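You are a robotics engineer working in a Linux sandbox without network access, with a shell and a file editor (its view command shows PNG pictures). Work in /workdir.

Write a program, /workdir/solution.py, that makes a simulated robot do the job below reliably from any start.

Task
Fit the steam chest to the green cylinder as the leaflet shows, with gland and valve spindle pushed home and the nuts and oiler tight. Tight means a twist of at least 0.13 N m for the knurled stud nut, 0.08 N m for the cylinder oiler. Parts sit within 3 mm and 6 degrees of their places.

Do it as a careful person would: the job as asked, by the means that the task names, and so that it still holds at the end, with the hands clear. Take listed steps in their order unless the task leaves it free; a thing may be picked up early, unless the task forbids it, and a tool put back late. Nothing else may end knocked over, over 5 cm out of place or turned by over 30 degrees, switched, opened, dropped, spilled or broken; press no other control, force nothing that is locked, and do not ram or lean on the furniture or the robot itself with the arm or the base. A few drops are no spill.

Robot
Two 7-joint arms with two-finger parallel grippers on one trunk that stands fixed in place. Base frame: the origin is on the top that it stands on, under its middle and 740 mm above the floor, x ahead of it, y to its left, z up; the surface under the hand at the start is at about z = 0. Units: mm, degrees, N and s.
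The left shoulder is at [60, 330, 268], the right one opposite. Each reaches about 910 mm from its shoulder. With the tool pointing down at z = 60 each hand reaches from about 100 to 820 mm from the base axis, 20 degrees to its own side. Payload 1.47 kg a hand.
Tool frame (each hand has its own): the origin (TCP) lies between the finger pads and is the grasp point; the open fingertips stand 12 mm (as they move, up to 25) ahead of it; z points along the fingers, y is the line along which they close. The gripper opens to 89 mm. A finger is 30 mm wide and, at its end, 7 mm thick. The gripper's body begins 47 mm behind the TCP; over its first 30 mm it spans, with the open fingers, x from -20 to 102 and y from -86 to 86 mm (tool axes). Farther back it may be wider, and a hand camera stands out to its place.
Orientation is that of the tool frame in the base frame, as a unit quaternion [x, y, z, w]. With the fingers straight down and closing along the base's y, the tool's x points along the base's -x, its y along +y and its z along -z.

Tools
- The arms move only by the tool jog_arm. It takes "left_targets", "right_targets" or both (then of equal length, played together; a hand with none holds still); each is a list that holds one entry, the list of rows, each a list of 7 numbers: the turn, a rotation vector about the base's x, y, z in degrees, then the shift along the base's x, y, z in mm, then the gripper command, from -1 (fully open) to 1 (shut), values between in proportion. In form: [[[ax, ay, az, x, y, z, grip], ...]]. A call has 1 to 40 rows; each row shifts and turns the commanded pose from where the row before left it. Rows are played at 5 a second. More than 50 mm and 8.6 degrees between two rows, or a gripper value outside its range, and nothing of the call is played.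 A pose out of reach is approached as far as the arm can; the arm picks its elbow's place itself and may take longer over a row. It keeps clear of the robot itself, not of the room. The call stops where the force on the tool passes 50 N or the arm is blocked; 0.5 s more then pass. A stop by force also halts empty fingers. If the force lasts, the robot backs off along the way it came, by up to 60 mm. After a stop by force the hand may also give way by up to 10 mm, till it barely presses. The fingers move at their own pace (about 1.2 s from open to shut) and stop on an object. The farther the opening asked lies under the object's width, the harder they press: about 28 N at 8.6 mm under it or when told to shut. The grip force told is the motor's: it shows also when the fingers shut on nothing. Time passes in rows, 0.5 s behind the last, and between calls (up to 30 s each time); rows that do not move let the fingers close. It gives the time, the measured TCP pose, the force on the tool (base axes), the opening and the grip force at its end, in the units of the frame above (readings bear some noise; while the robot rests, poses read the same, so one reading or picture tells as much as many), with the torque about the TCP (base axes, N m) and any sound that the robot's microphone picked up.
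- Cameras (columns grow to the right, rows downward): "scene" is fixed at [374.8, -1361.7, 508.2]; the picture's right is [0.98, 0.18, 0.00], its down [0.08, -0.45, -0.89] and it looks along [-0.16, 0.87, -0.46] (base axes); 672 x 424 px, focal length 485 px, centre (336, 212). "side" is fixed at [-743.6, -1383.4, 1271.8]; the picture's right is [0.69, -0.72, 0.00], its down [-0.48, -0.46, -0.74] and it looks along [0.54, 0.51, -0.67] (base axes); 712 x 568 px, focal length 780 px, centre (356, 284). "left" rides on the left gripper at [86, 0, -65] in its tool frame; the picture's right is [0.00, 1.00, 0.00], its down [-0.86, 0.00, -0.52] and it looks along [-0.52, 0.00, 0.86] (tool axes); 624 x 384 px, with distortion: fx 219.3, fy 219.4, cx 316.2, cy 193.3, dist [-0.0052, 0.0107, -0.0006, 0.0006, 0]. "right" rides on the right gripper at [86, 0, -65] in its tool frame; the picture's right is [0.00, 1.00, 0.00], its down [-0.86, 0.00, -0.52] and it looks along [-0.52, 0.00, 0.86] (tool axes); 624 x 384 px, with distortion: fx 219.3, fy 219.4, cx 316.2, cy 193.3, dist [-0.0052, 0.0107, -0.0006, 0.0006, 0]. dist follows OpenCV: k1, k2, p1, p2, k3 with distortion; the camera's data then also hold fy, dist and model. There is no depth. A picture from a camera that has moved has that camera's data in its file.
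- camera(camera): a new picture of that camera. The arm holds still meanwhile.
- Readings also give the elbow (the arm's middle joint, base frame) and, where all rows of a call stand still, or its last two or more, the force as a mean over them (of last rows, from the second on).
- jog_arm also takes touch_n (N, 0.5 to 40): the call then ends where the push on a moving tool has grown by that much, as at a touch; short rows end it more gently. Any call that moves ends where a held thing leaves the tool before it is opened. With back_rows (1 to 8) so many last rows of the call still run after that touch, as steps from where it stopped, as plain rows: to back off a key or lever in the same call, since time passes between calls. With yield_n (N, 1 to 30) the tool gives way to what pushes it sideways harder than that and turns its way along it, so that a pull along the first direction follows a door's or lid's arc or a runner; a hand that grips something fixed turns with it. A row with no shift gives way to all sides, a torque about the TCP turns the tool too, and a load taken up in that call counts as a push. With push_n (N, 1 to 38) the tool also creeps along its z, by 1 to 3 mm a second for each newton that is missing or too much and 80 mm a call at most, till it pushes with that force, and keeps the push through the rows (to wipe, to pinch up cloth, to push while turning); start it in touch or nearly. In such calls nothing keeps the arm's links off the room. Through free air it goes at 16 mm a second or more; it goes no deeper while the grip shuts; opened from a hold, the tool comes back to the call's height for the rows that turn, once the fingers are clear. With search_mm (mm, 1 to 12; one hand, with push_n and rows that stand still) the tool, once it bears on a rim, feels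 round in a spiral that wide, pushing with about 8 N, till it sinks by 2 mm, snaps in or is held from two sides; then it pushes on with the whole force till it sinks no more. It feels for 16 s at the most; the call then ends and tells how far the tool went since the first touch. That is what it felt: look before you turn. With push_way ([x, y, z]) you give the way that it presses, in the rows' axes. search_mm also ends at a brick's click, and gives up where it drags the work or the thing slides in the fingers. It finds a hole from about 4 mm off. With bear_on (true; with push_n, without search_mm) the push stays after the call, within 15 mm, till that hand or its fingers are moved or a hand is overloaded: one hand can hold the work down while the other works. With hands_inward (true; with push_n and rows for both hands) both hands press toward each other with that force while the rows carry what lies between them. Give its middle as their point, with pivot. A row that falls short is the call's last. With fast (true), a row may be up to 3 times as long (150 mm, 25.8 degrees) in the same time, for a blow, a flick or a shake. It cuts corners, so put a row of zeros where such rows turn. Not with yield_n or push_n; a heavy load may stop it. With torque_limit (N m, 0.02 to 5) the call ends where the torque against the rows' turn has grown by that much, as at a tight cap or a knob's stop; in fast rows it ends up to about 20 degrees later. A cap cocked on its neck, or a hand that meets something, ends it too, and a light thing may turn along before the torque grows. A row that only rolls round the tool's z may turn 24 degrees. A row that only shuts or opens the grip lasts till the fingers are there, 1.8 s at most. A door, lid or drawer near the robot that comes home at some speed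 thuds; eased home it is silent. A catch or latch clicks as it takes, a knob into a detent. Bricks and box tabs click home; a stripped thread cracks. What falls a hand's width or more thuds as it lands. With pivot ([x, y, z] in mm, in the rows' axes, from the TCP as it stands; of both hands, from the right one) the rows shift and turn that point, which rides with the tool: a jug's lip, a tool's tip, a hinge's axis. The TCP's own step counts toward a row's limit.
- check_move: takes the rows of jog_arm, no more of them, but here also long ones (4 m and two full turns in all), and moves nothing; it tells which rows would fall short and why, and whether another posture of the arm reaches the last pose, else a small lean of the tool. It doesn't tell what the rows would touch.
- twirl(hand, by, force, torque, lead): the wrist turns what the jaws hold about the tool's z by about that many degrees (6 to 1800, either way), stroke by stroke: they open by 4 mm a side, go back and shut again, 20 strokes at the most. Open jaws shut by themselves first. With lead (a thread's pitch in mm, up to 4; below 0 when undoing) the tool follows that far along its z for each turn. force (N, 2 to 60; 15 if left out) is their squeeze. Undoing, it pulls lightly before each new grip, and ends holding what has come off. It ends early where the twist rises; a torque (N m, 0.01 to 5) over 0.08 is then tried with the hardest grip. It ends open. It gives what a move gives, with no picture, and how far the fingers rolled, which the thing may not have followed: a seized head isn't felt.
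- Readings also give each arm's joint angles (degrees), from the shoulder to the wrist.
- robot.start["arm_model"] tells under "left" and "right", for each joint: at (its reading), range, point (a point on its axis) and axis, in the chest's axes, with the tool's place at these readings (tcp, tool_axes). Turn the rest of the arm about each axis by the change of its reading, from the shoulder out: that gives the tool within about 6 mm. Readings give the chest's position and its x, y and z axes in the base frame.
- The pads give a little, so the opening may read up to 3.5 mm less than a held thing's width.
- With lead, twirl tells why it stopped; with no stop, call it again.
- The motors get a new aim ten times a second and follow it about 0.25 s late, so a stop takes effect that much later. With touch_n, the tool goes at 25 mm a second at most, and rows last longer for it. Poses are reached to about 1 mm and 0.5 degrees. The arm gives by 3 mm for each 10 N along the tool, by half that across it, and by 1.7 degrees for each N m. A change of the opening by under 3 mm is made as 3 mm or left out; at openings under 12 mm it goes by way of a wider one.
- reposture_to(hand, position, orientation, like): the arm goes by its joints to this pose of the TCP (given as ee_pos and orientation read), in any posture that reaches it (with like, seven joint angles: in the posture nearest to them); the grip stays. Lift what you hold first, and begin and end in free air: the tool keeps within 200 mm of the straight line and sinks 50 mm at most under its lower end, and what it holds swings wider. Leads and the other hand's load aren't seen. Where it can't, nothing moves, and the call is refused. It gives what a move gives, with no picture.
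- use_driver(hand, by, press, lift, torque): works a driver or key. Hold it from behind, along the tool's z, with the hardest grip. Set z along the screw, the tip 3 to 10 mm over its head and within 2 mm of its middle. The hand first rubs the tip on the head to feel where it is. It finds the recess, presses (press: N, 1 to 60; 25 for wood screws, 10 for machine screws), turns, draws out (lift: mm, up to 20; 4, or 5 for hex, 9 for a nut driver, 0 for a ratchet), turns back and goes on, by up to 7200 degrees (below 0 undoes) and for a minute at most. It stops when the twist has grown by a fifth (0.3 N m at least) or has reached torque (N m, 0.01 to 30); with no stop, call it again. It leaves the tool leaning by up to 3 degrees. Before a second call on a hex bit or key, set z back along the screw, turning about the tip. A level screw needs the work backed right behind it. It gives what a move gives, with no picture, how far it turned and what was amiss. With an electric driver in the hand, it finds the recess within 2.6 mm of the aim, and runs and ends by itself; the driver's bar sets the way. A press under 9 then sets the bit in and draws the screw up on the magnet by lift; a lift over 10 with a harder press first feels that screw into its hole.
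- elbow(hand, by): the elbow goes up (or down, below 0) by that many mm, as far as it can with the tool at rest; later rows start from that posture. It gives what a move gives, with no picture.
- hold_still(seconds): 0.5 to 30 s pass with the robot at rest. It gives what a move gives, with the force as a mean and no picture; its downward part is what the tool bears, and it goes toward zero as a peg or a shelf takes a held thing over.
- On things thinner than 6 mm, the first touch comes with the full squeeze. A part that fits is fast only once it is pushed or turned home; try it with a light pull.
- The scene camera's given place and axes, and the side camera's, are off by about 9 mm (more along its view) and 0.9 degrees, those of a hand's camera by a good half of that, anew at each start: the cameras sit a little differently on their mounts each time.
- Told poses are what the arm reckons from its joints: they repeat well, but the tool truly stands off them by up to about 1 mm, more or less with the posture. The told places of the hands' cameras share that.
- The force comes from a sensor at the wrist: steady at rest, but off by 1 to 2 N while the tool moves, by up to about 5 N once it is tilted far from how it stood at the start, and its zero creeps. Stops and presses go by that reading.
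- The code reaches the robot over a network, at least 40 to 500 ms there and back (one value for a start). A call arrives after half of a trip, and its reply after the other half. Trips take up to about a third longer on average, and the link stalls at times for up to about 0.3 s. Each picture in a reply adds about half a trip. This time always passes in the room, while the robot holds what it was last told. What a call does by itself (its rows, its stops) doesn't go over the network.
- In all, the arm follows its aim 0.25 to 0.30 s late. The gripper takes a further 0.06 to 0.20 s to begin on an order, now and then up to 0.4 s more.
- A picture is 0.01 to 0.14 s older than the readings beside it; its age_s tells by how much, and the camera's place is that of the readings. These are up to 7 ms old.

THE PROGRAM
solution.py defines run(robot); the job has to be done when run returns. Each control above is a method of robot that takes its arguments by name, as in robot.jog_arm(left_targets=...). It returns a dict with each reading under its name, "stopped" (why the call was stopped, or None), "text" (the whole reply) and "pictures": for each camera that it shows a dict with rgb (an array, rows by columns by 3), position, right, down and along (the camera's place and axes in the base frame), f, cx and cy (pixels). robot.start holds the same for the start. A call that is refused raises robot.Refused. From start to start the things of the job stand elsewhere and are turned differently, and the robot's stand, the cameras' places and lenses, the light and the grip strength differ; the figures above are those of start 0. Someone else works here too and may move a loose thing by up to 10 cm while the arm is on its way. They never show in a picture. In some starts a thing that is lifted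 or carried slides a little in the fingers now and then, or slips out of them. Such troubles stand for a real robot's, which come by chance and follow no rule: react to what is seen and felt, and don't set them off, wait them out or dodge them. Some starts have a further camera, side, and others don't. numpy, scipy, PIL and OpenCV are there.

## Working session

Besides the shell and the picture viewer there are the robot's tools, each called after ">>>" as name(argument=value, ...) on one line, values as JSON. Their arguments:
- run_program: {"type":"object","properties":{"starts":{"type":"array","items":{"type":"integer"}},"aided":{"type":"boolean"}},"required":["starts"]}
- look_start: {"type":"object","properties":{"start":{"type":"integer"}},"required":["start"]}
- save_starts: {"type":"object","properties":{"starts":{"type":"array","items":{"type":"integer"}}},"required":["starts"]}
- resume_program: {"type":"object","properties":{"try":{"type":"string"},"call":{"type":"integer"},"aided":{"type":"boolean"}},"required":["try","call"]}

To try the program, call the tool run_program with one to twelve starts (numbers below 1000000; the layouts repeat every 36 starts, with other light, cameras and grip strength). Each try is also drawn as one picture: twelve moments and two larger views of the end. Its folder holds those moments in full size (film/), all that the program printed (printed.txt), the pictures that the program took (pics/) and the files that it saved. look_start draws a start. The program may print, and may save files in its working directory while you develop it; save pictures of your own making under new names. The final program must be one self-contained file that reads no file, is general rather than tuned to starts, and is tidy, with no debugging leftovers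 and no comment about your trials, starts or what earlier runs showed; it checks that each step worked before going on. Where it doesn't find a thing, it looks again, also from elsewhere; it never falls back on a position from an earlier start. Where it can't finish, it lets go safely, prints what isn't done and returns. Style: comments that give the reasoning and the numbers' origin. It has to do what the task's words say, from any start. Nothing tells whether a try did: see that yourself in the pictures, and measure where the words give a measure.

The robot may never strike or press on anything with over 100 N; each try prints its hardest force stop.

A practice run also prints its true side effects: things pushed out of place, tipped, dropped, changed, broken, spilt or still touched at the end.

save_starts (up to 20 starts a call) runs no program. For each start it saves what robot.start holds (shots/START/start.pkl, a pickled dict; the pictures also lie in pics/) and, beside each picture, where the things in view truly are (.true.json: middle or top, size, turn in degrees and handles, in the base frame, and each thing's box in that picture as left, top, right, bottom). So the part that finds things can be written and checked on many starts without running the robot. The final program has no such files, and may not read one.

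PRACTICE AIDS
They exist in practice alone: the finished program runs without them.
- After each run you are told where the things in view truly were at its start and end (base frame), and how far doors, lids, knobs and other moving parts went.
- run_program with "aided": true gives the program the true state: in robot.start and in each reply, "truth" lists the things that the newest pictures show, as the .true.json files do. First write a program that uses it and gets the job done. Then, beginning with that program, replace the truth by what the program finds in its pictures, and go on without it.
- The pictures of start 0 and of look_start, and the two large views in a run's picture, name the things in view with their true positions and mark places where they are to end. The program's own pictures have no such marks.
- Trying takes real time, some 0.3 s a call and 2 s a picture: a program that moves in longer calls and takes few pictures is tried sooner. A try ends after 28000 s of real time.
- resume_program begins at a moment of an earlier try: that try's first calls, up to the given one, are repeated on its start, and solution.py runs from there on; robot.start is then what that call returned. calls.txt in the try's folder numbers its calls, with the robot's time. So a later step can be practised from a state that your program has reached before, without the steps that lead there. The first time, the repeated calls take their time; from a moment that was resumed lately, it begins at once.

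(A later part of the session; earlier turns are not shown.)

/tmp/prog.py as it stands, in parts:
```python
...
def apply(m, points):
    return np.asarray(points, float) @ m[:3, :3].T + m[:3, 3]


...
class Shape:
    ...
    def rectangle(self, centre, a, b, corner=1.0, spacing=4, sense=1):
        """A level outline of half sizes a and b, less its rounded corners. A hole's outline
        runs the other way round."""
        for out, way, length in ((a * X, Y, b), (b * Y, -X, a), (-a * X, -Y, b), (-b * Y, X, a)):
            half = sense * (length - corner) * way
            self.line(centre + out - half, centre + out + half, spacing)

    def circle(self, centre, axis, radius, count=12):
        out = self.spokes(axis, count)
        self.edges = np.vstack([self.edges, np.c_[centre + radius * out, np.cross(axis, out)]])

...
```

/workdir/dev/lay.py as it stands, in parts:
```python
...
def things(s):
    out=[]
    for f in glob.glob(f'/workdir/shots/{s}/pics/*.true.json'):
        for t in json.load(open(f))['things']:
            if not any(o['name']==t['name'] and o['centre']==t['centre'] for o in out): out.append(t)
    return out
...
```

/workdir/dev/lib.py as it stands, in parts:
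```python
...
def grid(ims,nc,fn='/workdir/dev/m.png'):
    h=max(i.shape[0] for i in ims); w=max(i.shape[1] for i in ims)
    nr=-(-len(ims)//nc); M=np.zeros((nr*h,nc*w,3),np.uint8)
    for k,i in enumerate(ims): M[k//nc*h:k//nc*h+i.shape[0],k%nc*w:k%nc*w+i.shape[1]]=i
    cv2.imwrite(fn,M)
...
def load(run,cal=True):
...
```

```bash
cd /workdir; cat src/g_steps.py; echo ------; cat dev/b.sh dev/run.py dev/x1.py dev/L; cat dev/shim.py
```

```text
# ------------------------------------------------------------------------------------------
# The assembly
# ------------------------------------------------------------------------------------------
def any_yaw(seat, step):
    return [seat @ pose(yaw=yaw) for yaw in range(0, 360, step)]


class Job(Bench):
    def measure_assembly(self, view):
        """Fit the cylinder, and the parts on it within their play."""
        others = self.assembly() + self.loose() + [view.arm.holding] * bool(view.arm.holding)
        spreads = {part: [0.3, 0.3, 0.1, 0.1, 0.1, 0.3] for part in self.assembly()}
        spreads[self.cylinder] = [1.5, 1.5, 0.7, 0.1, 0.1, 0.7]
        fit_edges([view], spreads, others)

    def sight_pose(self, arm, tool, point):
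        """From a tool pose at a seat, back off to where a point of the seat lies under the
        camera, with the load out of the line of sight."""
        return self.clear_of_ground(arm, rigid(tool[:3, :3], point) @ pose((-45, 0, -80)))

    def take_aim(self, arm, seat, way, start):
        """Carry the load to start mm before its seat, measuring both on the way. Returns a
        function that gives the tool's pose for a distance from the seat and an offset."""
        def tool(distance, offset=ORIGIN):
            return self.cylinder.pose @ pose(offset - distance * way) @ seat @ inv(arm.in_hand)

        self.go(arm, self.sight_pose(arm, tool(0), apply(self.cylinder.pose, seat[:3, 3])),
                [tool(start), tool(0)])
        view = arm.look()
        self.measure_load(view)
        self.measure_assembly(view)
        above = moved(tool(start), max(arm.aim[2, 3] - tool(start)[2, 3], 0) * Z)
        arm.move(above, step=20)
        arm.way_out = tool(start)
        arm.move(tool(start), step=5, touch_n=5)
        return tool

    def slide_in(self, arm, tool, way, end, near, search):
        """Advance the load gently, at 6 mm a second, until it is end mm from its seat or bears
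        within near mm of it. Where it catches earlier, it is first pushed with 4 N, which lets
        the chamfers work, and then feels round for its way. Returns the distance left."""
        way = self.cylinder.pose[:3, :3] @ way
        push = dict(push_n=4, push_way=[float(c) for c in way])

        def left():
            return float((tool(0)[:3, 3] - arm.tool[:3, 3]) @ way)

        for _ in range(4):
            arm.shift((left() - end) * way, step=1.2, touch_n=3, touching=True)
            note("slide", arm.holding.kind, round(left(), 1), (arm.tool - tool(left()))[:3, 3])
            for options in (push, dict(push, search_mm=search)):
                caught_at = left()
                if caught_at < near:
                    return caught_at
                arm.press(**options)
                note(" press", round(left(), 1), (arm.tool - tool(left()))[:3, 3])
                if left() < caught_at - 3:
                    break
        if left() < near:
            return left()
        raise Setback(f"the {arm.holding.kind} catches {left():.0f} mm short of its seat")

    def seated(self, arm, seat):
        """Let go of a part at its seat, and see that it is there."""
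        part, tool = arm.holding, arm.aim
        part.seat, part.pose = seat, self.cylinder.pose @ seat
        self.let_go(arm)
        return self.inspect(arm, part, tool)

    def inspect(self, arm, part, tool):
        arm.opening = FULL_OPENING
        self.go(arm, self.sight_pose(arm, tool, part.pose[:3, 3]))
        view = arm.look()
        spreads = {other: [0.3, 0.3, 0.1, 0.1, 0.1, 0.3] for other in self.assembly()}
        spreads[self.cylinder] = [1, 1, 0.7, 0.1, 0.1, 0.5]
        spreads[part] = [2, 2, 1, 2, 2, 2]
        fit_edges([view], spreads, self.loose())
        shift, degrees = difference(part.seat, inv(self.cylinder.pose) @ part.pose)
        note("seated", part.kind, shift, degrees, round(view.support(part, self.assembly()), 2))
        return shift

    def fit_plate(self, kind, level):
        seats = any_yaw(pose(level * Z), 360 if kind == "chest" else 180)
        plan, seat = self.fetch(kind, seats)
        start = STUD_TOP + 4 - level
        tool = self.take_aim(plan.arm, seat, -Z, start)
        self.slide_in(plan.arm, tool, -Z, plan.lift or -1.5, plan.lift + 2, 2.5)
        self.seated(plan.arm, seat)

    def fit_valve(self):
        plan, seat = self.fetch("valve", any_yaw(pose(78 * Z), 180))
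        tool = self.take_aim(plan.arm, seat, -Z, 8)
        self.slide_in(plan.arm, tool, -Z, -1.5, 1.8, 1.5)
        self.seated(plan.arm, seat)

    def fit_along_bore(self, kind, x, length):
        seats = [pose((x, 0, 93), roll=roll) for roll in range(0, 360, 60)]
        plan, seat = self.fetch(kind, seats)
        arm, start = plan.arm, length + 6
        tool = self.take_aim(arm, seat, -X, start)
        view = arm.look()
        self.measure_load(view)
        self.measure_assembly(view)
        self.slide_in(arm, tool, -X, -2.5, 2, 3)
        self.ease_off(arm, self.cylinder.pose[:3, 0])
        self.seated(arm, seat)

    def ease_off(self, arm, way):
        """Back off until the part barely presses, or it would spring back when let go."""
        note("ease", arm.force)
        arm.shift(0.6 * way, touching=True)
        note("ease", arm.force)

    def screw_on(self, kind, place, tight):
        plan, seat = self.fetch(kind, any_yaw(pose(place), 30), screwed=True)
        arm, part = plan.arm, plan.arm.holding
        start = (STUD_TOP if kind == "nut" else 133) + 4 - place[2]
        tool = self.take_aim(arm, seat, -Z, start)
        arm.move(tool(0), step=1.2, touch_n=3, touching=True)
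        note("touch", kind, (arm.tool - tool(0))[:3, 3], arm.force)
        if arm.tool[2, 3] - tool(0)[2, 3] > start - 6:
            arm.move(arm.aim, arm.aim, push_n=6, search_mm=3, touching=True)
            arm.aim, arm.landings = arm.tool, 0
            note("search", kind, (arm.tool - tool(0))[:3, 3], arm.force)
        part.seat, arm.holding = seat, None
        turned = 0
        for stroke in range(14):
            before = arm.roll
            stopped = arm.move(*arm.rolled(160 - arm.roll), angle=24, torque_limit=0.04,
                               touching=True)
            turned += arm.roll - before
            note("stroke", round(turned), round(arm.twist, 3), (arm.tool - tool(0))[:3, 3], arm.force)
            if stopped:
                for _ in range(12):
                    if abs(arm.twist) > tight or arm.roll > 168:
                        break
                    arm.move(*arm.rolled(3), touching=True)
                    note("  tight", round(arm.roll, 1), round(arm.twist, 3))
                if abs(arm.twist) > tight:
                    break
            arm.grip(plan.width + 8)
            arm.move(*arm.rolled(-160 - arm.roll), angle=24)
            arm.grip(0)
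            arm.shift(-0.7 * Z, touching=True)
        part.pose = self.cylinder.pose @ seat
        self.let_go(arm)
        self.inspect(arm, part, tool(0))

    def steps(self):
        nuts = [(f"nut {i + 1}", self.screw_on, "nut", stud + 116 * Z, 0.155)
                for i, stud in enumerate(STUDS)]
        return [("setting up", self.set_up),
                ("the first gasket", self.fit_plate, "gasket", 78),
                ("the slide valve", self.fit_valve),
                ("the chest", self.fit_plate, "chest", 80),
                ("the gland", self.fit_along_bore, "gland", 48, 12),
                ("the valve spindle", self.fit_along_bore, "spindle", 62, 104),
                ("the second gasket", self.fit_plate, "gasket", 106),
                ("the cover", self.fit_plate, "cover", 108),
                *nuts,
                ("the oiler", self.screw_on, "oiler", 124 * Z, 0.1)]
------
#!/bin/bash
# b.sh [last step] [state file]
cd /workdir
{ cat src/*.py dev/shim.py $X; echo "LAST=${1:-99}"; if [ -n "$2" ]; then python -c "
import zlib,base64,sys; print('STATE=',base64.b64encode(zlib.compress(open('$2','rb').read())))"; else echo "STATE=None"; fi; cat dev/run.py; } > solution.py
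python -c "import ast;ast.parse(open('solution.py').read())" && wc -l solution.py
import traceback, base64
SPY=None
def note(*a):
    SPY.note('   #',*a)
def dump(job,k,spy):
    ix={id(t):i for i,t in enumerate(job.parts)}
    st=dict(k=k,cyl=job.cylinder.pose,parts=[(t.kind,t.pose,t.seat) for t in job.parts],stands=[(ix.get(id(p)),s.kind,s.pose) for p,s in job.stands.items()],heights=job.heights[::5,::5].astype(np.uint8),bore=job.bore_known,
      arms=[{n:getattr(a,n) for n in ('told_mount','mount_error','mat_colour','aim','landings','opening','parked','shoulder','roll_sign')} for a in job.arms])
    pickle.dump(st,open('s%02d_%d.pkl'%(k,spy.n),'wb'))
def restore(robot,st):
    job=Job.__new__(Job); job.arms=[]
    for side,d in zip(('left','right'),st['arms']):
        a=Arm.__new__(Arm); a.__dict__.update(d); a.robot=robot; a.side=side; a.holding=a.in_hand=a.way_out=a.taken_from=None; a.calibrated=True; job.arms.append(a)
    r=robot.hold_still(seconds=.5)
    for a in job.arms: a.reply=r
    job.left,job.right=job.arms; job.columns=[Thing("column", pose(foot * (1, 1, 0))) for foot in (job.left.shoulder, job.right.shoulder, ORIGIN)]
    job.cylinder=Thing('cylinder',st['cyl']); job.parts=[]
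    for k,p,s in st['parts']: t=Thing(k,p); t.seat=s; job.parts.append(t)
    job.stands={(job.parts[i] if i is not None else n):Thing(k,p) for n,(i,k,p) in enumerate(st['stands'])}; job.heights=np.kron(st['heights'],np.ones((5,5))).astype(np.float32); job.bore_known=st['bore']
    return job
def run(robot):
    global SPY
    SPY=spy=Spy(robot); first=0
    if STATE:
        import zlib; st=pickle.loads(zlib.decompress(base64.b64decode(STATE))); job=restore(spy,st); first=st['k']
    else: job=Job(spy)
    spy.arms={a.side:a for a in job.arms}; spy.job=job
    try:
        for k,(name,f,*args) in list(enumerate(job.steps()))[first:LAST]:
            if k: dump(job,k,spy)
            spy.note('=====',k,name,'cpu %.0f real %.0f'%(_time.process_time(),_time.time()-spy.t0))
            for attempt in range(3):
                try: f(*args); break
                except Setback as e:
                    print(k,name,':',e,spy.n); note('SETBACK',e)
                    if attempt==2: raise
                    try: job.recover(e)
                    except Setback as e2: print(' recover:',e2); note('SETBACK2',e2)
        for a in job.arms: job.park(a)
        print('done',round(spy.clock),'s; real',round(_time.time()-spy.t0),'cpu',round(_time.process_time()))
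    except Exception as e:
        spy.note(traceback.format_exc()); print('FAIL',k,name,repr(e),round(spy.clock))
def slide_in(self, arm, tool, way, end, near, search):
    way = self.cylinder.pose[:3, :3] @ way; kind=arm.holding.kind
    a=unit(np.cross(way,Y if abs(way[2])>.5 else Z)); b=np.cross(way,a)
    def left(): return float((tool(0)[:3, 3] - arm.tool[:3, 3]) @ way)
    start=left(); rng=np.random.default_rng(1); stop=12 if start>30 else end
    offs=[1.0*(np.cos(t)*a+np.sin(t)*b) for t in (0,1.57,3.14,4.71)]+[ORIGIN]
    for off in offs:
        arm.move(moved(tool(start),off)); arm.move(moved(tool(start),off)); F0=arm.force; res=[]
        goal=end if off is offs[-1] else stop
        for k in range(6):
            arm.move(moved(tool(goal),off), step=1.2, touch_n=3, touching=True)
            res.append(round(left(),1))
            if left()<max(near,goal+1): break
            here=moved(tool(left()),off); R=1.4
            ring=[moved(here,R*np.sin(np.pi*t)**.7*(np.cos(6*np.pi*t)*a+np.sin(6*np.pi*t)*b),.4*np.sin(10*np.pi*t)*way) for t in np.arange(1,25)/24.001]
            arm.move(*ring,push_n=3,push_way=[float(c) for c in way],touching=True)
            d=(arm.tool-tool(left()))[:3,3]; F=arm.force-F0; arm.aim=moved(arm.aim,((arm.tool-arm.aim)[:3,3]@way)*way)
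            lat=F-(F@way)*way; off=off+np.clip(0.2*lat,-.8,.8) if off is not offs[-1] else off
            res.append(('s',round(left(),1),d.round(1)[:2].tolist(),F.round(1).tolist()))
        note('TRIAL',kind,off.round(1),res)
        if goal!=end: arm.move(moved(tool(start),off),step=3,touching=True)
    return left()
Job.slide_in=slide_in
#!/bin/bash
# L run from-pattern [width] : log from a step on, without checks
awk -v p="===== $2 " 'index($0,p)==1{f=1} f' /workdir/runs/$1/log.txt | grep -v "every row is in reach" | sed 's/the force on the tool changed by as much as was asked.*/TOUCH/; s/ (\(left\|right\) hand)//; s/jog_a //; s/, /,/g; s/  */ /g' | cut -c1-${3:-200}


# ---- dev shim ----
import pickle, time as _time, os as _os
np.set_printoptions(precision=2, suppress=True, linewidth=170)
def ps(m): return np.r_[m[:3,3],Rotation.from_matrix(m[:3,:3]).as_euler('ZYX',degrees=True)]
def tp(m): return np.r_[m[:3,3],attitude(m)]
KIND={'green cylinder':'cylinder','copper gasket':'gasket','slide valve':'valve','steam chest':'chest','brass gland':'gland','valve spindle':'spindle','chest cover':'cover','knurled stud nut':'nut','cylinder oiler':'oiler'}
def from_truth(t):
    k=KIND.get(t['name'])
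    if not k: return None
    R=pose(yaw=t['yaw'])
    if k=='oiler' and t['tilt']>45: R=pose(yaw=t['yaw']+180,pitch=86)
    mid=SHAPES[k].middle if k!='cylinder' else np.array([19,0,65])
    R[:3,3]=np.array(t['centre'])-R[:3,:3]@mid
    return Thing(k,R)
class Spy:
    def __init__(s,r):
        s.r=r; s.start=r.start; s.Refused=r.Refused; s.n=0; s.log=open('log.txt','w'); s.truth=r.start.get('truth',[]); s.clock=0; s.t0=_time.time(); s.arms={}; s.npic=0; s.job=None
    def note(s,*a): print(*a,file=s.log,flush=True)
    def __getattr__(s,name):
        f=getattr(s.r,name)
        def call(**k):
            s.n+=1
            try: r=f(**k)
            except s.Refused as e:
                s.note(s.n,name,'REFUSED',e); raise
            s.clock=r.get('clock',s.clock)
            if r.get('truth'): s.truth=r['truth']
            h=k.get('hand') or k.get('camera') or ('left' if 'left_targets' in k else 'right')
            o={a:(np.round(b,2).tolist() if not isinstance(b,(str,bool)) else b) for a,b in k.items() if 'targets' not in a and a not in('hand','camera')}
            if name=='camera':
                a=s.arms.get(h); s.npic+=1
                d={'picture':r['pictures'][h],'truth':r.get('truth'),'side':h}
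                if a: d.update(width=a.width,told_mount=a.told_mount,mount_error=a.mount_error,holding=a.holding and a.holding.kind,in_hand=a.in_hand)
                j=getattr(s,'job',None)
                if j and j.cylinder: d['things']=[(t.kind,t.pose,t.seat) for t in [j.cylinder]+j.parts]
                ok,png=cv2.imencode('.png',d['picture']['rgb']); d['picture']=dict(d['picture'],rgb=png)
                pickle.dump(d,open('v%04d.pkl'%s.n,'wb')); s.note(s.n,'camera',h)
            elif name=='check_move': s.note(s.n,'check',h,len(k[h+'_targets'][0]),r['text'][:170].replace('\n',' '))
            elif h+'_ee_pos' in r:
                m=rigid(Rotation.from_quat(r[h+'_orientation']).as_matrix(),r[h+'_ee_pos']); a=s.arms.get(h)
                ex=[l for l in r['text'].split('\n') if not l.startswith(('left','right','chest','clock','stopped','stops so','joints allow'))]
                s.note(s.n,'%.0fs'%s.clock,name[:5],h[0],len(k[h+'_targets'][0]) if h+'_targets' in k else '',o or '',tp(m).round(1),'e',(m[:3,3]-a.aim[:3,3]).round(1) if a else '','F',r[h+'_force'],'T',r[h+'_wrist_torque'],'w',r[h+'_width'],'J7',r[h+'_joint angles'][6],(r['stopped'] or '')[:100],ex or '')
            return r
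        return call
```

View /workdir/start0/pics/000_left.png

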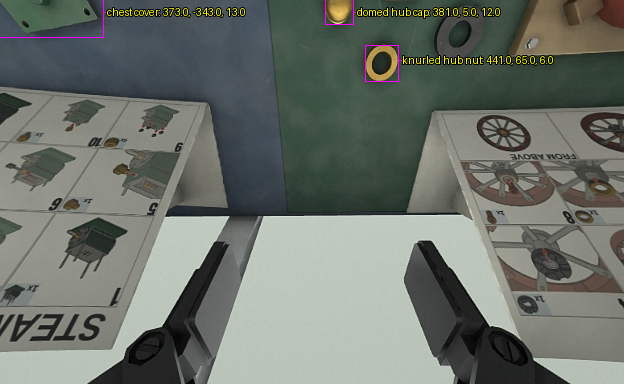

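```bash
cd /workdir; cat dev/lib.py; cat dev/r6.py; cat dev/r4.py; ls runs | tail -20; ls runs/038_start8 | head -50
```

```text
import glob,pickle,sys,os,json,time
src=''.join(open(f).read() for f in sorted(glob.glob('/workdir/src/*.py')))
open('/tmp/prog.py','w').write(src)
exec(compile(src,'/tmp/prog.py','exec'))
np.set_printoptions(precision=2,suppress=True,linewidth=170)
MOUNT=rigid(Rotation.from_matrix(np.array([[0,1,0],[-.857,0,-.515],[-.515,0,.857]]).T).as_matrix(),[86,0,-65])
class FakeArm:
    def __init__(s,side='right',width=89): s.side=side; s.width=width; s.told_mount=MOUNT; s.mount_error=np.eye(4); s.mat_colour=np.array([-0.25,0,4.4])
def ypr(m):
    return Rotation.from_matrix(m[:3,:3]).as_euler('ZYX',degrees=True)
def ps(m): return np.r_[m[:3,3],ypr(m)]
def overlay(v,things,k=4,pad=10,others=(),wire=False,box=None,txt=None):
    U=[];W=[]
    for t in things:
        P,T=v.visible_edges(t,list(things)+list(others)); U.append(v.pixels(apply(t.pose,P))); W.append(v.pixels(apply(t.pose,t.shape.corners)))
    u=np.vstack(U); w=np.vstack(W)
    a=np.clip(w.min(0).astype(int)-pad,0,v.size-8); b=np.clip(w.max(0).astype(int)+pad,a+8,v.size)
    if box is not None: a=np.array(box[:2]); b=np.array(box[2:])
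    if k is None: k=max(1,min(8,int(min(470/(b-a)[0],470/(b-a)[1])*4)/4))
    im=cv2.resize(v.rgb[a[1]:b[1],a[0]:b[0],::-1],None,fx=k,fy=k,interpolation=cv2.INTER_CUBIC)
    if wire:
        for t in things:
            for c,C,_ in t.shape.solids:
                h=cv2.convexHull((((v.pixels(apply(t.pose,C))-a+.5)*k-.5)*16).astype(np.int32)); cv2.polylines(im,[h],True,(0,255,255),1,16,4)
    for p in (u-a+.5)*k-.5: cv2.circle(im,(int(p[0]*16),int(p[1]*16)),20,(0,0,255),-1,16,4)
    if txt: cv2.putText(im,txt,(3,14),0,.45,(255,255,255),1,16)
    return im
def grid(ims,nc,fn='/workdir/dev/m.png'):
    h=max(i.shape[0] for i in ims); w=max(i.shape[1] for i in ims)
    nr=-(-len(ims)//nc); M=np.zeros((nr*h,nc*w,3),np.uint8)
    for k,i in enumerate(ims): M[k//nc*h:k//nc*h+i.shape[0],k%nc*w:k%nc*w+i.shape[1]]=i
    cv2.imwrite(fn,M)
KIND={'green cylinder':'cylinder','copper gasket':'gasket','slide valve':'valve','steam chest':'chest','brass gland':'gland','valve spindle':'spindle','chest cover':'cover','knurled stud nut':'nut','cylinder oiler':'oiler'}
def from_truth(t):
    k=KIND.get(t['name'])
    if not k: return None
    R=pose(yaw=t['yaw'])
    if k=='oiler' and t['tilt']>45: R=pose(yaw=t['yaw']+180,pitch=86)
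    mid=SHAPES[k].middle if k!='cylinder' else np.array([19,0,65])
    R[:3,3]=np.array(t['centre'])-R[:3,:3]@mid
    return Thing(k,R)
def load(run,cal=True):
    A={'left':FakeArm('left'),'right':FakeArm('right')}; V=[]
    for f in sorted(glob.glob(f'/workdir/runs/{run}/v*.pkl')):
        d=pickle.load(open(f,'rb')); a=A[d['side']]; a.width=d.get('width',89); a.told_mount=d.get('told_mount',MOUNT)
        if 'mount_error' in d: a.mount_error=d['mount_error']
        p=dict(d['picture']); p['rgb']=cv2.imdecode(p['rgb'],1); v=View(p,a); v.d=d; v.n=int(f[-8:-4]); v.truth=[x for x in map(from_truth,d['truth'] or []) if x]; v.run=run; V.append(v)
    f=f'/workdir/runs/{run}/cal.pkl'
    if cal and os.path.exists(f):
        for h,m in pickle.load(open(f,'rb')).items(): A[h].mount_error=m
    return V,A
def world(V):
    o={}
    for v in V:
        for t in v.truth: o[(t.kind,tuple(t.centre.round()))]=t
    return list(o.values())
def note(*a): print('  #',*a)
def jobat(v):
    """a Job as it was when the picture was taken"""
    d=v.d; j=Job.__new__(Job); a=v.arm; a.mount_error=d['mount_error']; a.width=d['width']; a.in_hand=d['in_hand']; a.holding=None
    j.arms=[a]; j.parts=[]; j.stands={}; j.heights=None; j.columns=[]; j.bore_known=False
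    for k,p,s in d['things']:
        t=Thing(k,p); t.seat=s
        if k=='cylinder': j.cylinder=t
        else: j.parts.append(t)
    if d['holding']: a.holding=min([t for t in j.parts if t.kind==d['holding']],key=lambda t:norm(t.centre-v.tool[:3,3]))
    return j
def getv(run,n):
    return [v for v in load(run)[0] if v.n==n][0]
# overlay of the held part after measure_load: r6.py kind runglob
exec(open('/workdir/dev/lib.py').read())
kind=sys.argv[1]; ims=[]
for run in sorted(sum([glob.glob('runs/'+g) for g in sys.argv[2:]],[])):
    for v in load(run[5:])[0]:
        if v.d.get('holding')!=kind or len(ims)>=int(os.environ.get('N',6)): continue
        j=jobat(v); a=v.arm; h=a.holding; b=a.in_hand
        try: j.measure_load(v)
        except Setback as e: print(e)
        d=difference(b,a.in_hand); print(run,v.n,'in hand',ps(b).round(1),'change',d[0],d[1],round(v.support(h,j.assembly()),2))
        ims.append(overlay(v,[h],None,pad=8,others=j.assembly(),txt=f'{run[5:]}:{v.n}'))
grid(ims,3)
exec(open('/workdir/dev/lib.py').read())
ims=[]
for s in sys.argv[1:]:
    run,n=s.split(':'); v=getv(run,int(n)); j=jobat(v); a=v.arm
    part=j.assembly()[-1]
    part.pose=j.cylinder.pose@part.seat
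    spreads = {other: [0.3, 0.3, 0.1, 0.1, 0.1, 0.3] for other in j.assembly()}
    spreads[j.cylinder] = [1, 1, 0.7, 0.1, 0.1, 0.5]
    spreads[part] = [2, 2, 1, 2, 2, 2]
    fit_edges([v], spreads, j.loose())
    print(ps(j.cylinder.pose),ps(inv(j.cylinder.pose)@part.pose))
    ims.append(overlay(v,j.assembly(),k=4.5,box=(235,25,400,215)))
grid(ims,len(ims))
033_start5
035_start0
035_start2
035_start59
035_start98
036_start1
036_start13
036_start5
036_start8
037_start1
037_start13
037_start20
037_start5
038_start1
038_start13
038_start20
038_start5
038_start8
039_start13
039_start8
calls.txt
film
film.png
log.txt
pics
printed.txt
s01_48.pkl
s02_74.pkl
s03_99.pkl
s04_128.pkl
s05_153.pkl
s06_177.pkl
s07_204.pkl
solution.py
v0005.pkl
v0008.pkl
v0011.pkl
v0016.pkl
v0019.pkl
v0022.pkl
v0025.pkl
v0028.pkl
v0031.pkl
v0034.pkl
v0039.pkl
v0042.pkl
v0045.pkl
v0048.pkl
v0051.pkl
v0059.pkl
v0074.pkl
v0079.pkl
v0087.pkl
v0099.pkl
v0102.pkl
v0105.pkl
v0113.pkl
v0128.pkl
v0131.pkl
v0139.pkl
v0142.pkl
v0153.pkl
v0156.pkl
v0164.pkl
v0167.pkl
v0177.pkl
v0182.pkl
v0190.pkl
v0204.pkl
v0209.pkl
```

View /workdir/runs/038_start8/film.png

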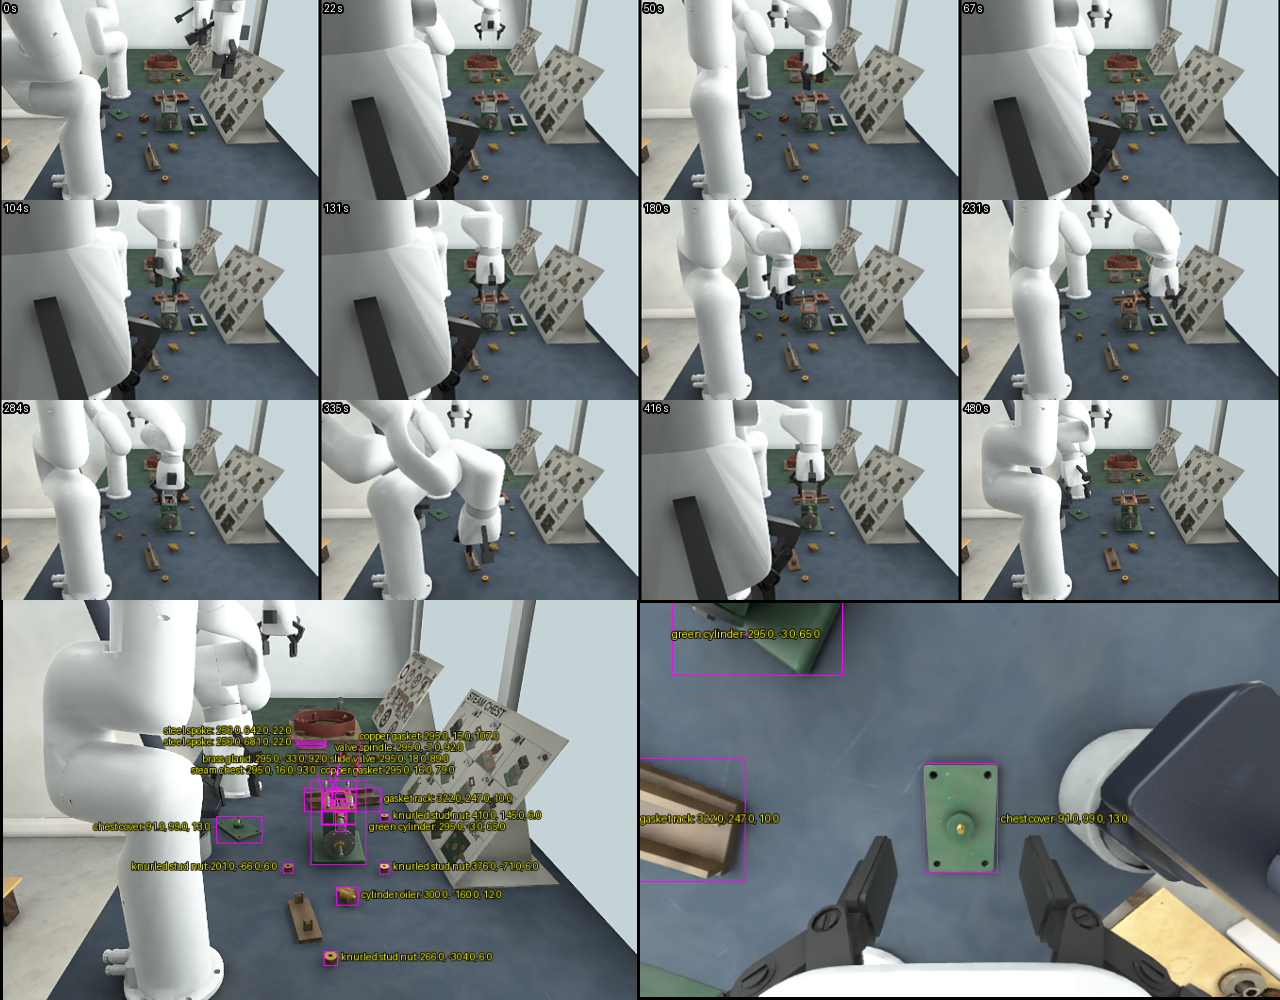

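```bash
cd /workdir; dev/L 038_start8 7 230 | head -40; cat dev/q8.py; cat dev/lay.py; ls shots | head -50
```

```text
===== 7 the cover cpu 47 real 477
206 446s l 22 [ 159.1 690.3 300.1 -120. 0.1 0.4] e [-0.9 0.3 0.1] F [0.3,-0.1,0.3] T [0.01,0.03,-0.01] w 88.8 J7 -3.3 
208 453s r 32 [ 91.7 100.6 79.7 126.7 -9.8 -0.1] e [-0.4 1.3 -0.4] F [0.2,-0.4,-0.3] T [0.05,0.04,0.01] w 65.9 J7 143.0 
209 camera right
210 460s r 2 [ 93.1 98. 80.9 126.7 -13.9 0.1] e [-0.9 3.5 -0.8] F [0.0,-0.2,-0.3] T [0.01,0.01,0.01] w 72.0 J7 144.9 
 # SETBACK the arm fell short of its aim
211 461s r 1 [ 93. 98.1 80.8 126.6 -14.2 -0.3] e [-0.1 0.1 -0.1] F [0.2,-0.2,-0.4] T [0.0,0.02,0.01] w 84.0 J7 145.5 
212 463s r 3 [ 93.7 98.3 87.6 126.8 -14. 0. ] e [ 0.6 0.3 -3.3] F [-0.1,-0.3,-0.5] T [0.02,-0.02,0.01] w 84.0 J7 154.4 
213 464s r 3 [ 93.6 98.2 87.5 126.8 -14. 0. ] e [ -0.1 -0.1 -35.1] F [0.0,-0.2,-0.6] T [0.0,-0.01,0.02] w 84.0 J7 154.4 
 # SETBACK2 the arm fell short of its aim
215 471s r 2 [ 93.6 98.2 87.5 126.8 -14. 0. ] e [-0.4 3.7 5.8] F [0.0,-0.1,-0.5] T [0.0,0.0,0.01] w 72.0 J7 154.4 
 # SETBACK the arm fell short of its aim
216 472s r 1 [ 93.6 98.2 87.5 126.8 -14. 0. ] e [0. 0. 0.] F [0.0,-0.1,-0.6] T [-0.01,0.0,0.01] w 84.0 J7 154.4 
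217 473s r 3 [ 93.6 98.2 87.5 126.8 -14. 0. ] e [ 0. 0. -10.] F [0.0,-0.1,-0.5] T [-0.01,0.0,0.01] w 84.0 J7 154.4 
 # SETBACK2 the arm fell short of its aim
219 480s r 2 [ 93.6 98.2 87.5 126.8 -14. 0. ] e [-0.4 3.7 5.8] F [-0.1,-0.1,-0.6] T [-0.01,-0.01,0.01] w 72.0 J7 154.4 
 # SETBACK the arm fell short of its aim
Traceback (most recent call last):
 File "solution.py",line 1907,in run
 try: f(*args); break
 ~^^^^^^^
 File "solution.py",line 1749,in fit_plate
 plan,seat = self.fetch(kind,seats)
 ~~~~~~~~~~^^^^^^^^^^^^^
 File "solution.py",line 1659,in fetch
 plan = self.pick_up(part,goals,screwed)
 File "solution.py",line 1534,in pick_up
 if arm.travel(hover,self.ground(),[tool]):
 ~~~~~~~~~~^^^^^^^^^^^^^^^^^^^^^^^^^^^^^^
 File "solution.py",line 1193,in travel
 stopped = self.move(*poses,step=49,angle=8.5)
 File "solution.py",line 1076,in move
 self.take_reply(reply,touching)
 ~~~~~~~~~~~~~~~^^^^^^^^^^^^^^^^^
 File "solution.py",line 1066,in take_reply
 raise Setback("the arm fell short of its aim")
<run_path>.Setback: the arm fell short of its aim

from lib import *
import lay
class FR:
    def __init__(s,st): s.start=st
S={'gasket':any_yaw(pose(78*Z),180),'valve':any_yaw(pose(78*Z),180),'chest':[pose(80*Z)],'gland':[pose((48,0,93),roll=r) for r in range(0,360,60)],'spindle':[pose((62,0,93),roll=r) for r in range(0,360,60)],'cover':any_yaw(pose(108*Z),180),'nut':any_yaw(pose((40,21.5,116)),30),'oiler':any_yaw(pose(124*Z),30)}
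for s in map(int,sys.argv[1:]):
    job=Job(FR(pickle.load(open(f'/workdir/shots/{s}/start.pkl','rb')))); T=[x for x in map(from_truth,lay.things(s)) if x]
    c=[t for t in T if t.kind=='cylinder']
    if not c: continue
    job.cylinder=c[0]; job.parts=[t for t in T if t.kind!='cylinder']; out=[]
    for p in job.parts: job.now_lies(p,p.pose)
    for a in job.arms: a.parked=True
    for kind in S:
        for p in job.loose(kind):
            t0=time.time(); goals=[(job.cylinder.pose@x,0) for x in S[kind]]; pl=next(plans(job.arms,p,goals,job.ground(p,True),kind in('nut','oiler')),None); tag=''
            if pl is None:
                got={}
                def fake(part,places,screwed=False): got['p']=next(plans(job.arms,part,places,job.ground(part,True)),None); got['c']=[c for a,c in places if got['p'] and a is got['p'].goal]; raise Setback
                job.pick_up=fake
                try: job.rearrange(p,goals,kind in('nut','oiler'))
                except Setback: pass
                pl=got['p']; tag='RE%s'%got['c']
            if pl is None: out.append(f'{kind} NONE'); continue
            tip=apply(pl.grip,tip_reach(pl.width)*Z)
            out.append(f"{kind[:4]}{tag} {pl.arm.side[0]} l{attitude(p.pose@pl.grip)[1]:.0f}/{attitude(pl.goal@pl.grip)[1]:.0f} tip{tip.round().astype(int)} g{(pl.opening-pl.width)/2:.0f}"+(f" up{pl.lift:.1f}" if pl.lift else '')+(f" {time.time()-t0:.0f}s" if time.time()-t0>1 else ''))
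            if kind in('gasket','valve','chest','gland','spindle','cover') and p is job.loose(kind)[-1]: p.seat=S[kind][0]; p.pose=job.cylinder.pose@p.seat
    print(s,'; '.join(out))
import json,pickle,glob,numpy as np
def things(s):
    out=[]
    for f in glob.glob(f'/workdir/shots/{s}/pics/*.true.json'):
        for t in json.load(open(f))['things']:
            if not any(o['name']==t['name'] and o['centre']==t['centre'] for o in out): out.append(t)
    return out
if __name__=='__main__':
  for s in range(36):
    T=things(s); st=pickle.load(open(f'/workdir/shots/{s}/start.pkl','rb'))
    print('==',s,list(st['pictures']),'L',st['left_ee_pos'],'R',st['right_ee_pos'],'scene',st['pictures']['scene']['position'], st['pictures']['left']['rgb'].shape, st['pictures']['left']['f'])
    print('   '+'; '.join(f"{t['name'].split()[-1]} {t['centre'][0]:.0f},{t['centre'][1]:.0f} y{t['yaw']:.0f}"+(f" t{t['tilt']}" if t['tilt'] else '') for t in sorted(T,key=lambda t:t['name'])))
0
1
10
11
12
13
14
15
16
17
18
19
2
20
21
22
23
24
25
26
27
28
29
3
30
31
32
33
34
35
4
5
6
7
8
9
```

```bash
cd /workdir/dev; cat > u1.py <<'E'
from lib import *
import lay
ims=[]
for s in range(36):
    T=lay.things(s); im=np.full((260,200,3),255,np.uint8); k=1/3.
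    c=[t for t in T if t['name']=='green cylinder']; y0=c[0]['centre'][1] if c else 0
    P=lambda x,y:(int((x+40)*k),int(130-(y-y0)*k))
    for x,y in((0,0),(60,330),(60,-330)): cv2.circle(im,P(x,y),int(52*k),(150,150,150),-1)
    for t in filter(None,map(from_truth,T)):
        col={'cylinder':(0,120,0),'gasket':(40,90,220),'valve':(30,60,120),'chest':(90,90,90),'gland':(200,0,200),'spindle':(200,100,0),'cover':(0,200,0),'nut':(0,190,230),'oiler':(0,0,255)}[t.kind]
        for _,C,_ in t.shape.solids: cv2.fillConvexPoly(im,cv2.convexHull(np.array([P(*p[:2]) for p in apply(t.pose,C)])),col)
    cv2.putText(im,f'{s} y{y0:.0f}',(110,14),0,.45,(0,0,0),1,16); cv2.rectangle(im,(0,0),(199,259),(0,0,0)); ims.append(im)
grid(ims,9)
E
python u1.py
```

```text
(no output)
```

View /workdir/dev/m.png

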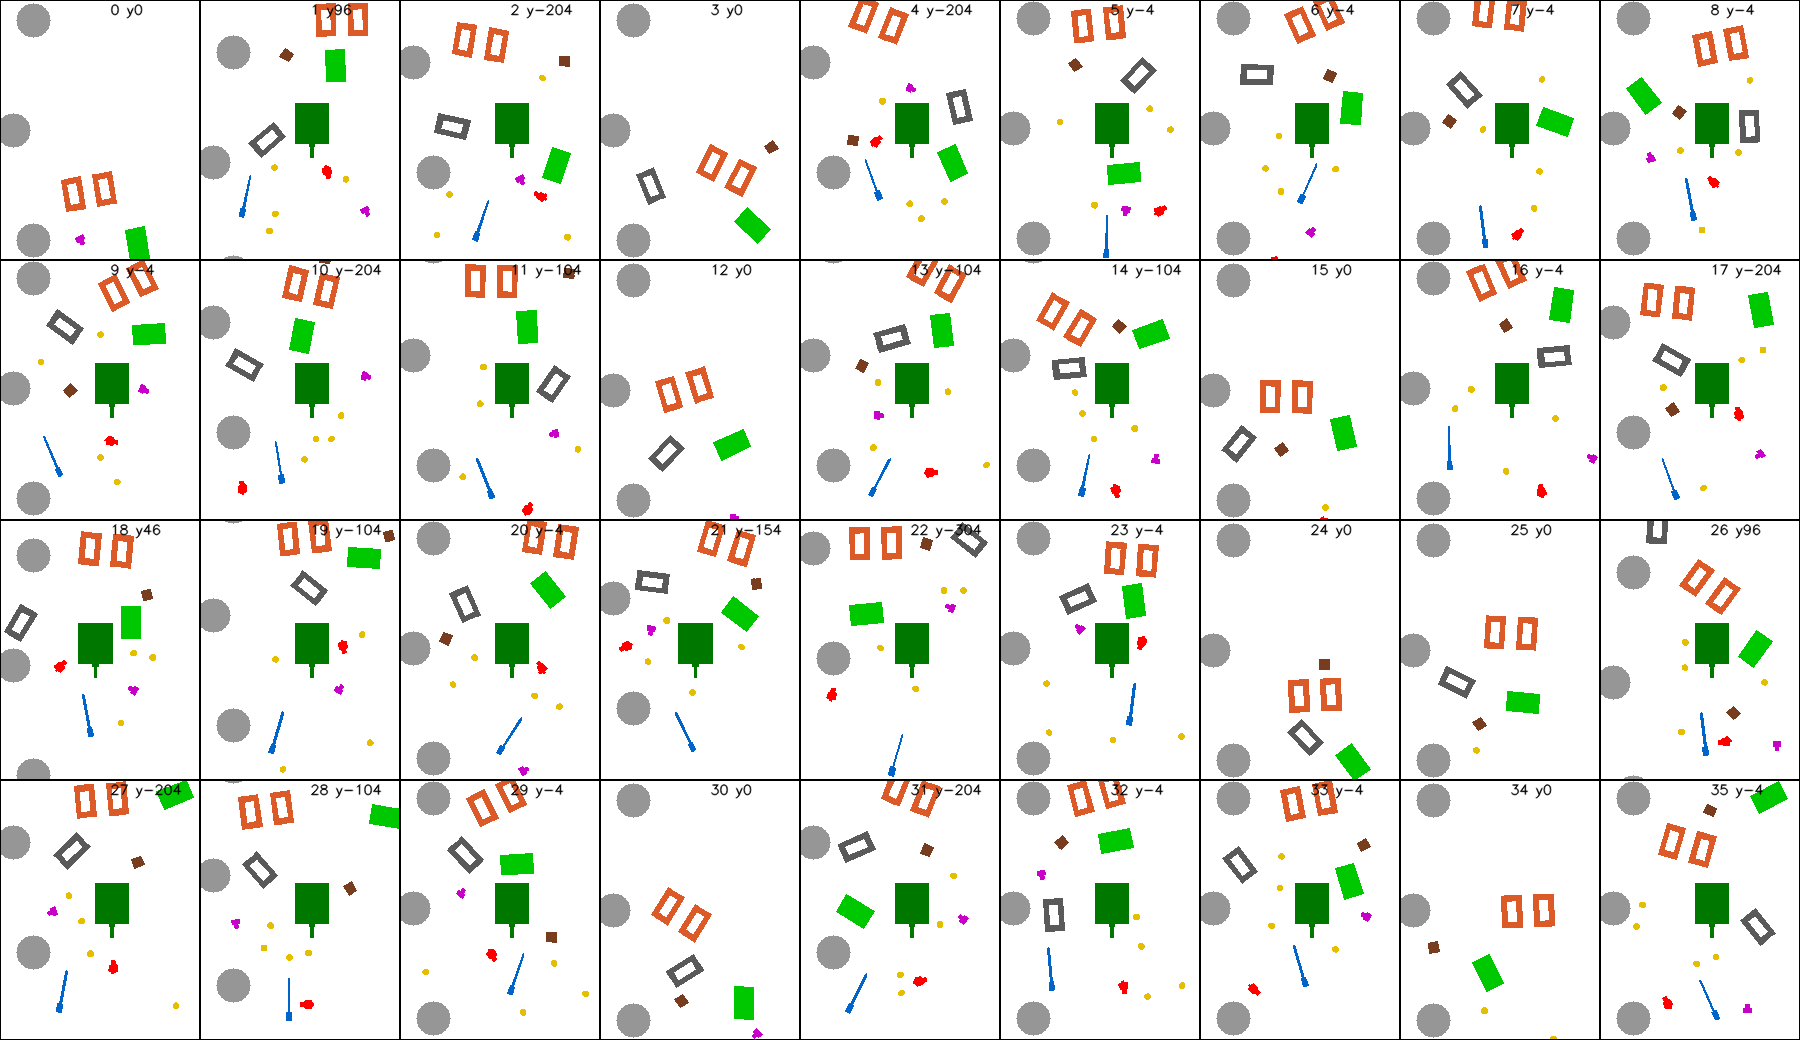

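```bash
cd /workdir; python -c "
import pickle
st=pickle.load(open('shots/8/start.pkl','rb'))
import numpy as np
m=st['arm_model']['right']
for k,v in m.items(): print(k,np.round(v,2).tolist())
"; grep -n "check" runs/038_start8/log.txt | tail -5 | cut -c1-250; ls runs/038_start8/film
```

```text
at [81.72, -27.11, -49.61, 123.19, -20.95, 76.14, -139.34]
range [[-175.0, 175.0], [-116.0, 118.0], [-175.0, 175.0], [-3.0, 181.0], [-175.0, 175.0], [-95.0, 178.0], [-175.0, 175.0]]
point [[60.0, -330.0, 0.0], [60.0, -330.0, 0.0], [40.8, -462.1, 260.8], [84.7, -437.9, 276.3], [368.1, -230.9, 264.3], [368.1, -230.9, 264.3], [425.7, -181.4, 167.3]]
axis [[0.0, 0.0, 1.0], [-0.99, 0.14, 0.0], [-0.07, -0.45, 0.89], [-0.54, 0.76, 0.35], [0.74, 0.63, -0.24], [-0.65, 0.76, 0.0], [-0.0, -0.0, -1.0]]
247:202 check left 1 every row is in reach
252:205 check left 12 every row is in reach
254:207 check right 15 every row is in reach
263:214 check right 1 every row is in reach
269:218 check right 1 every row is in reach
00_0s.png
01_22s.png
02_50s.png
03_67s.png
04_104s.png
05_131s.png
06_180s.png
07_231s.png
08_284s.png
09_335s.png
10_416s.png
11_480s.pngTraceback (most recent call last):
  File "<string>", line 6, in <module>
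    for k,v in m.items(): print(k,np.round(v,2).tolist())
                                  ~~~~~~~~^^^^^
    return _wrapfunc(a, 'round', decimals=decimals, out=out)
    return _wrapit(obj, method, *args, **kwds)
    result = getattr(arr, method)(*args, **kwds)
numpy._core._exceptions._UFuncOutputCastingError: Cannot cast ufunc 'multiply' output from dtype('float64') to dtype('bool') with casting rule 'same_kind'
```

View /workdir/start0/pics/000_side.png

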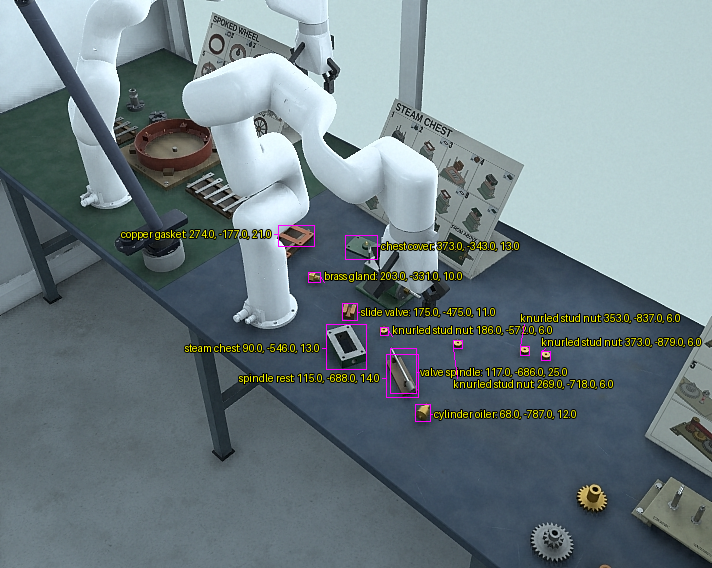

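```bash
cd /workdir; for f in runs/*/log.txt; do if grep -q "left the tool" $f; then echo "== $f"; grep -v "in reach" $f | grep -B5 -m1 "left the tool" | sed 's/, /,/g; s/  */ /g' | cut -c1-220; fi; done; grep -l "left the tool" runs/*/printed.txt
```

```text
== runs/036_start8/log.txt
52 95s jog_a l 1 [275.5 238.9 93.3 -79.4 0.2 -0. ] e [ 0.1 -0.3 0.1] F [0.0,0.2,0.0] T [-0.04,-0.01,0.0] w 72.0 J7 115.5 
53 98s jog_a l 14 {'touch_n': 6} [275.2 239. 38.5 -79.4 0.2 -0. ] e [-0.2 -0.2 0.3] F [-0.1,0.0,-0.1] T [0.0,-0.02,0.01] w 72.0 J7 115.2 
54 100s jog_a l 1 [275.2 239. 38.6 -79.4 0.2 -0. ] e [-0.2 -0.1 0.3] F [0.1,0.1,0.5] T [0.04,0.01,0.0] w 58.0 J7 115.2 
55 101s jog_a l 3 [275.2 239.1 46.3 -79.4 0.2 -0. ] e [-0.2 -0.1 0.1] F [-0.1,0.0,-0.7] T [-0.01,-0.01,0.0] w 58.0 J7 115.1 
56 102s jog_a l 3 [275.5 239.4 68.3 -79.4 0.2 -0. ] e [0.1 0.2 0.1] F [0.0,0.0,-1.0] T [-0.01,0.0,-0.01] w 58.0 J7 115.0 
58 104s jog_a l 28 [302.8 225.1 68.1 -94.2 0.1 -0.1] e [ 6.3 164.5 -92.8] F [0.2,0.1,-0.1] T [0.0,0.03,0.0] w 45.2 J7 102.9 stopped in row 4 (left hand): the held thing left the tool; the commanded pose is now the measur
== runs/038_start20/log.txt
103 224s jog_a r 1 [155.7 134.1 83.6 114.2 -0.1 -0.2] e [-0.3 0.4 -0.1] F [0.0,0.1,0.0] T [-0.02,0.0,0.01] w 72.2 J7 109.8 ['head pan,tilt: [1.6,64.2]']
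104 228s jog_a r 14 {'touch_n': 6} [155.9 134.3 29.1 114.2 -0.1 -0.1] e [-0.1 0.6 0.4] F [-0.1,0.3,-0.1] T [-0.04,-0.01,0.01] w 72.2 J7 110.2 ['head pan,tilt: [1.6,64.2]']
105 229s jog_a r 1 [155.8 134.3 29.2 114.1 -0.1 -0.1] e [-0.2 0.5 0.4] F [-1.9,-1.0,0.8] T [0.06,-0.08,0.02] w 58.1 J7 110.2 ['head pan,tilt: [1.6,64.2]']
106 231s jog_a r 3 [155.8 133.7 36.3 114.2 -0.1 -0.1] e [-0.2 -0. -0.4] F [0.0,0.0,-6.3] T [-0.03,0.0,0.0] w 58.1 J7 110.7 ['head pan,tilt: [1.6,64.2]']
107 232s jog_a r 3 [155.4 133.9 59.8 114.2 -0.1 -0.2] e [-0.6 0.2 1.1] F [0.0,0.2,-6.5] T [-0.03,0.01,0.01] w 58.1 J7 112.6 ['head pan,tilt: [1.6,64.2]']
109 234s jog_a r 8 [197.8 112. 151.7 107. 0.3 -0. ] e [-98.7 52. -15.5] F [-0.1,0.2,-0.2] T [-0.04,-0.02,0.01] w 48.1 J7 119.8 stopped in row 4 (right hand): the held thing left the tool; the commanded pose is now the me
== runs/038_start5/log.txt
52 119s jog_a l 1 [302.3 317.6 93.5 -83.8 0.2 -0. ] e [-0.9 -0.9 0.3] F [0.1,-0.1,0.1] T [0.02,0.01,0.0] w 72.1 J7 95.6 
53 122s jog_a l 14 {'touch_n': 6} [302.7 318. 38.3 -83.8 0.1 -0.1] e [-0.5 -0.5 0.1] F [-0.2,-0.1,0.5] T [0.01,-0.04,0.0] w 72.1 J7 95.4 
54 124s jog_a l 1 [302.9 318. 38.5 -83.8 0.2 -0. ] e [-0.2 -0.4 0.3] F [-0.1,-0.3,0.6] T [0.03,-0.08,-0.01] w 58.0 J7 95.4 
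55 126s jog_a l 3 [303.4 317.8 46.5 -83.8 0.2 -0. ] e [ 0.2 -0.7 0.3] F [0.0,-0.1,-0.3] T [0.0,0.01,-0.01] w 58.0 J7 95.4 
56 127s jog_a l 3 [302.9 317.8 68.5 -83.8 0.2 -0. ] e [-0.3 -0.7 0.3] F [0.0,0.1,-0.6] T [-0.01,0.0,-0.01] w 58.0 J7 95.3 
58 129s jog_a l 27 [ 316.5 286.8 68.8 -106.3 -0.3 0. ] e [ 19.8 225.7 -92.1] F [0.1,0.2,0.4] T [-0.03,0.01,-0.01] w 47.9 J7 80.8 stopped in row 5 (left hand): the held thing left the tool; the commanded pose is now the m
runs/027_start5/printed.txt
runs/030_start5/printed.txt
```

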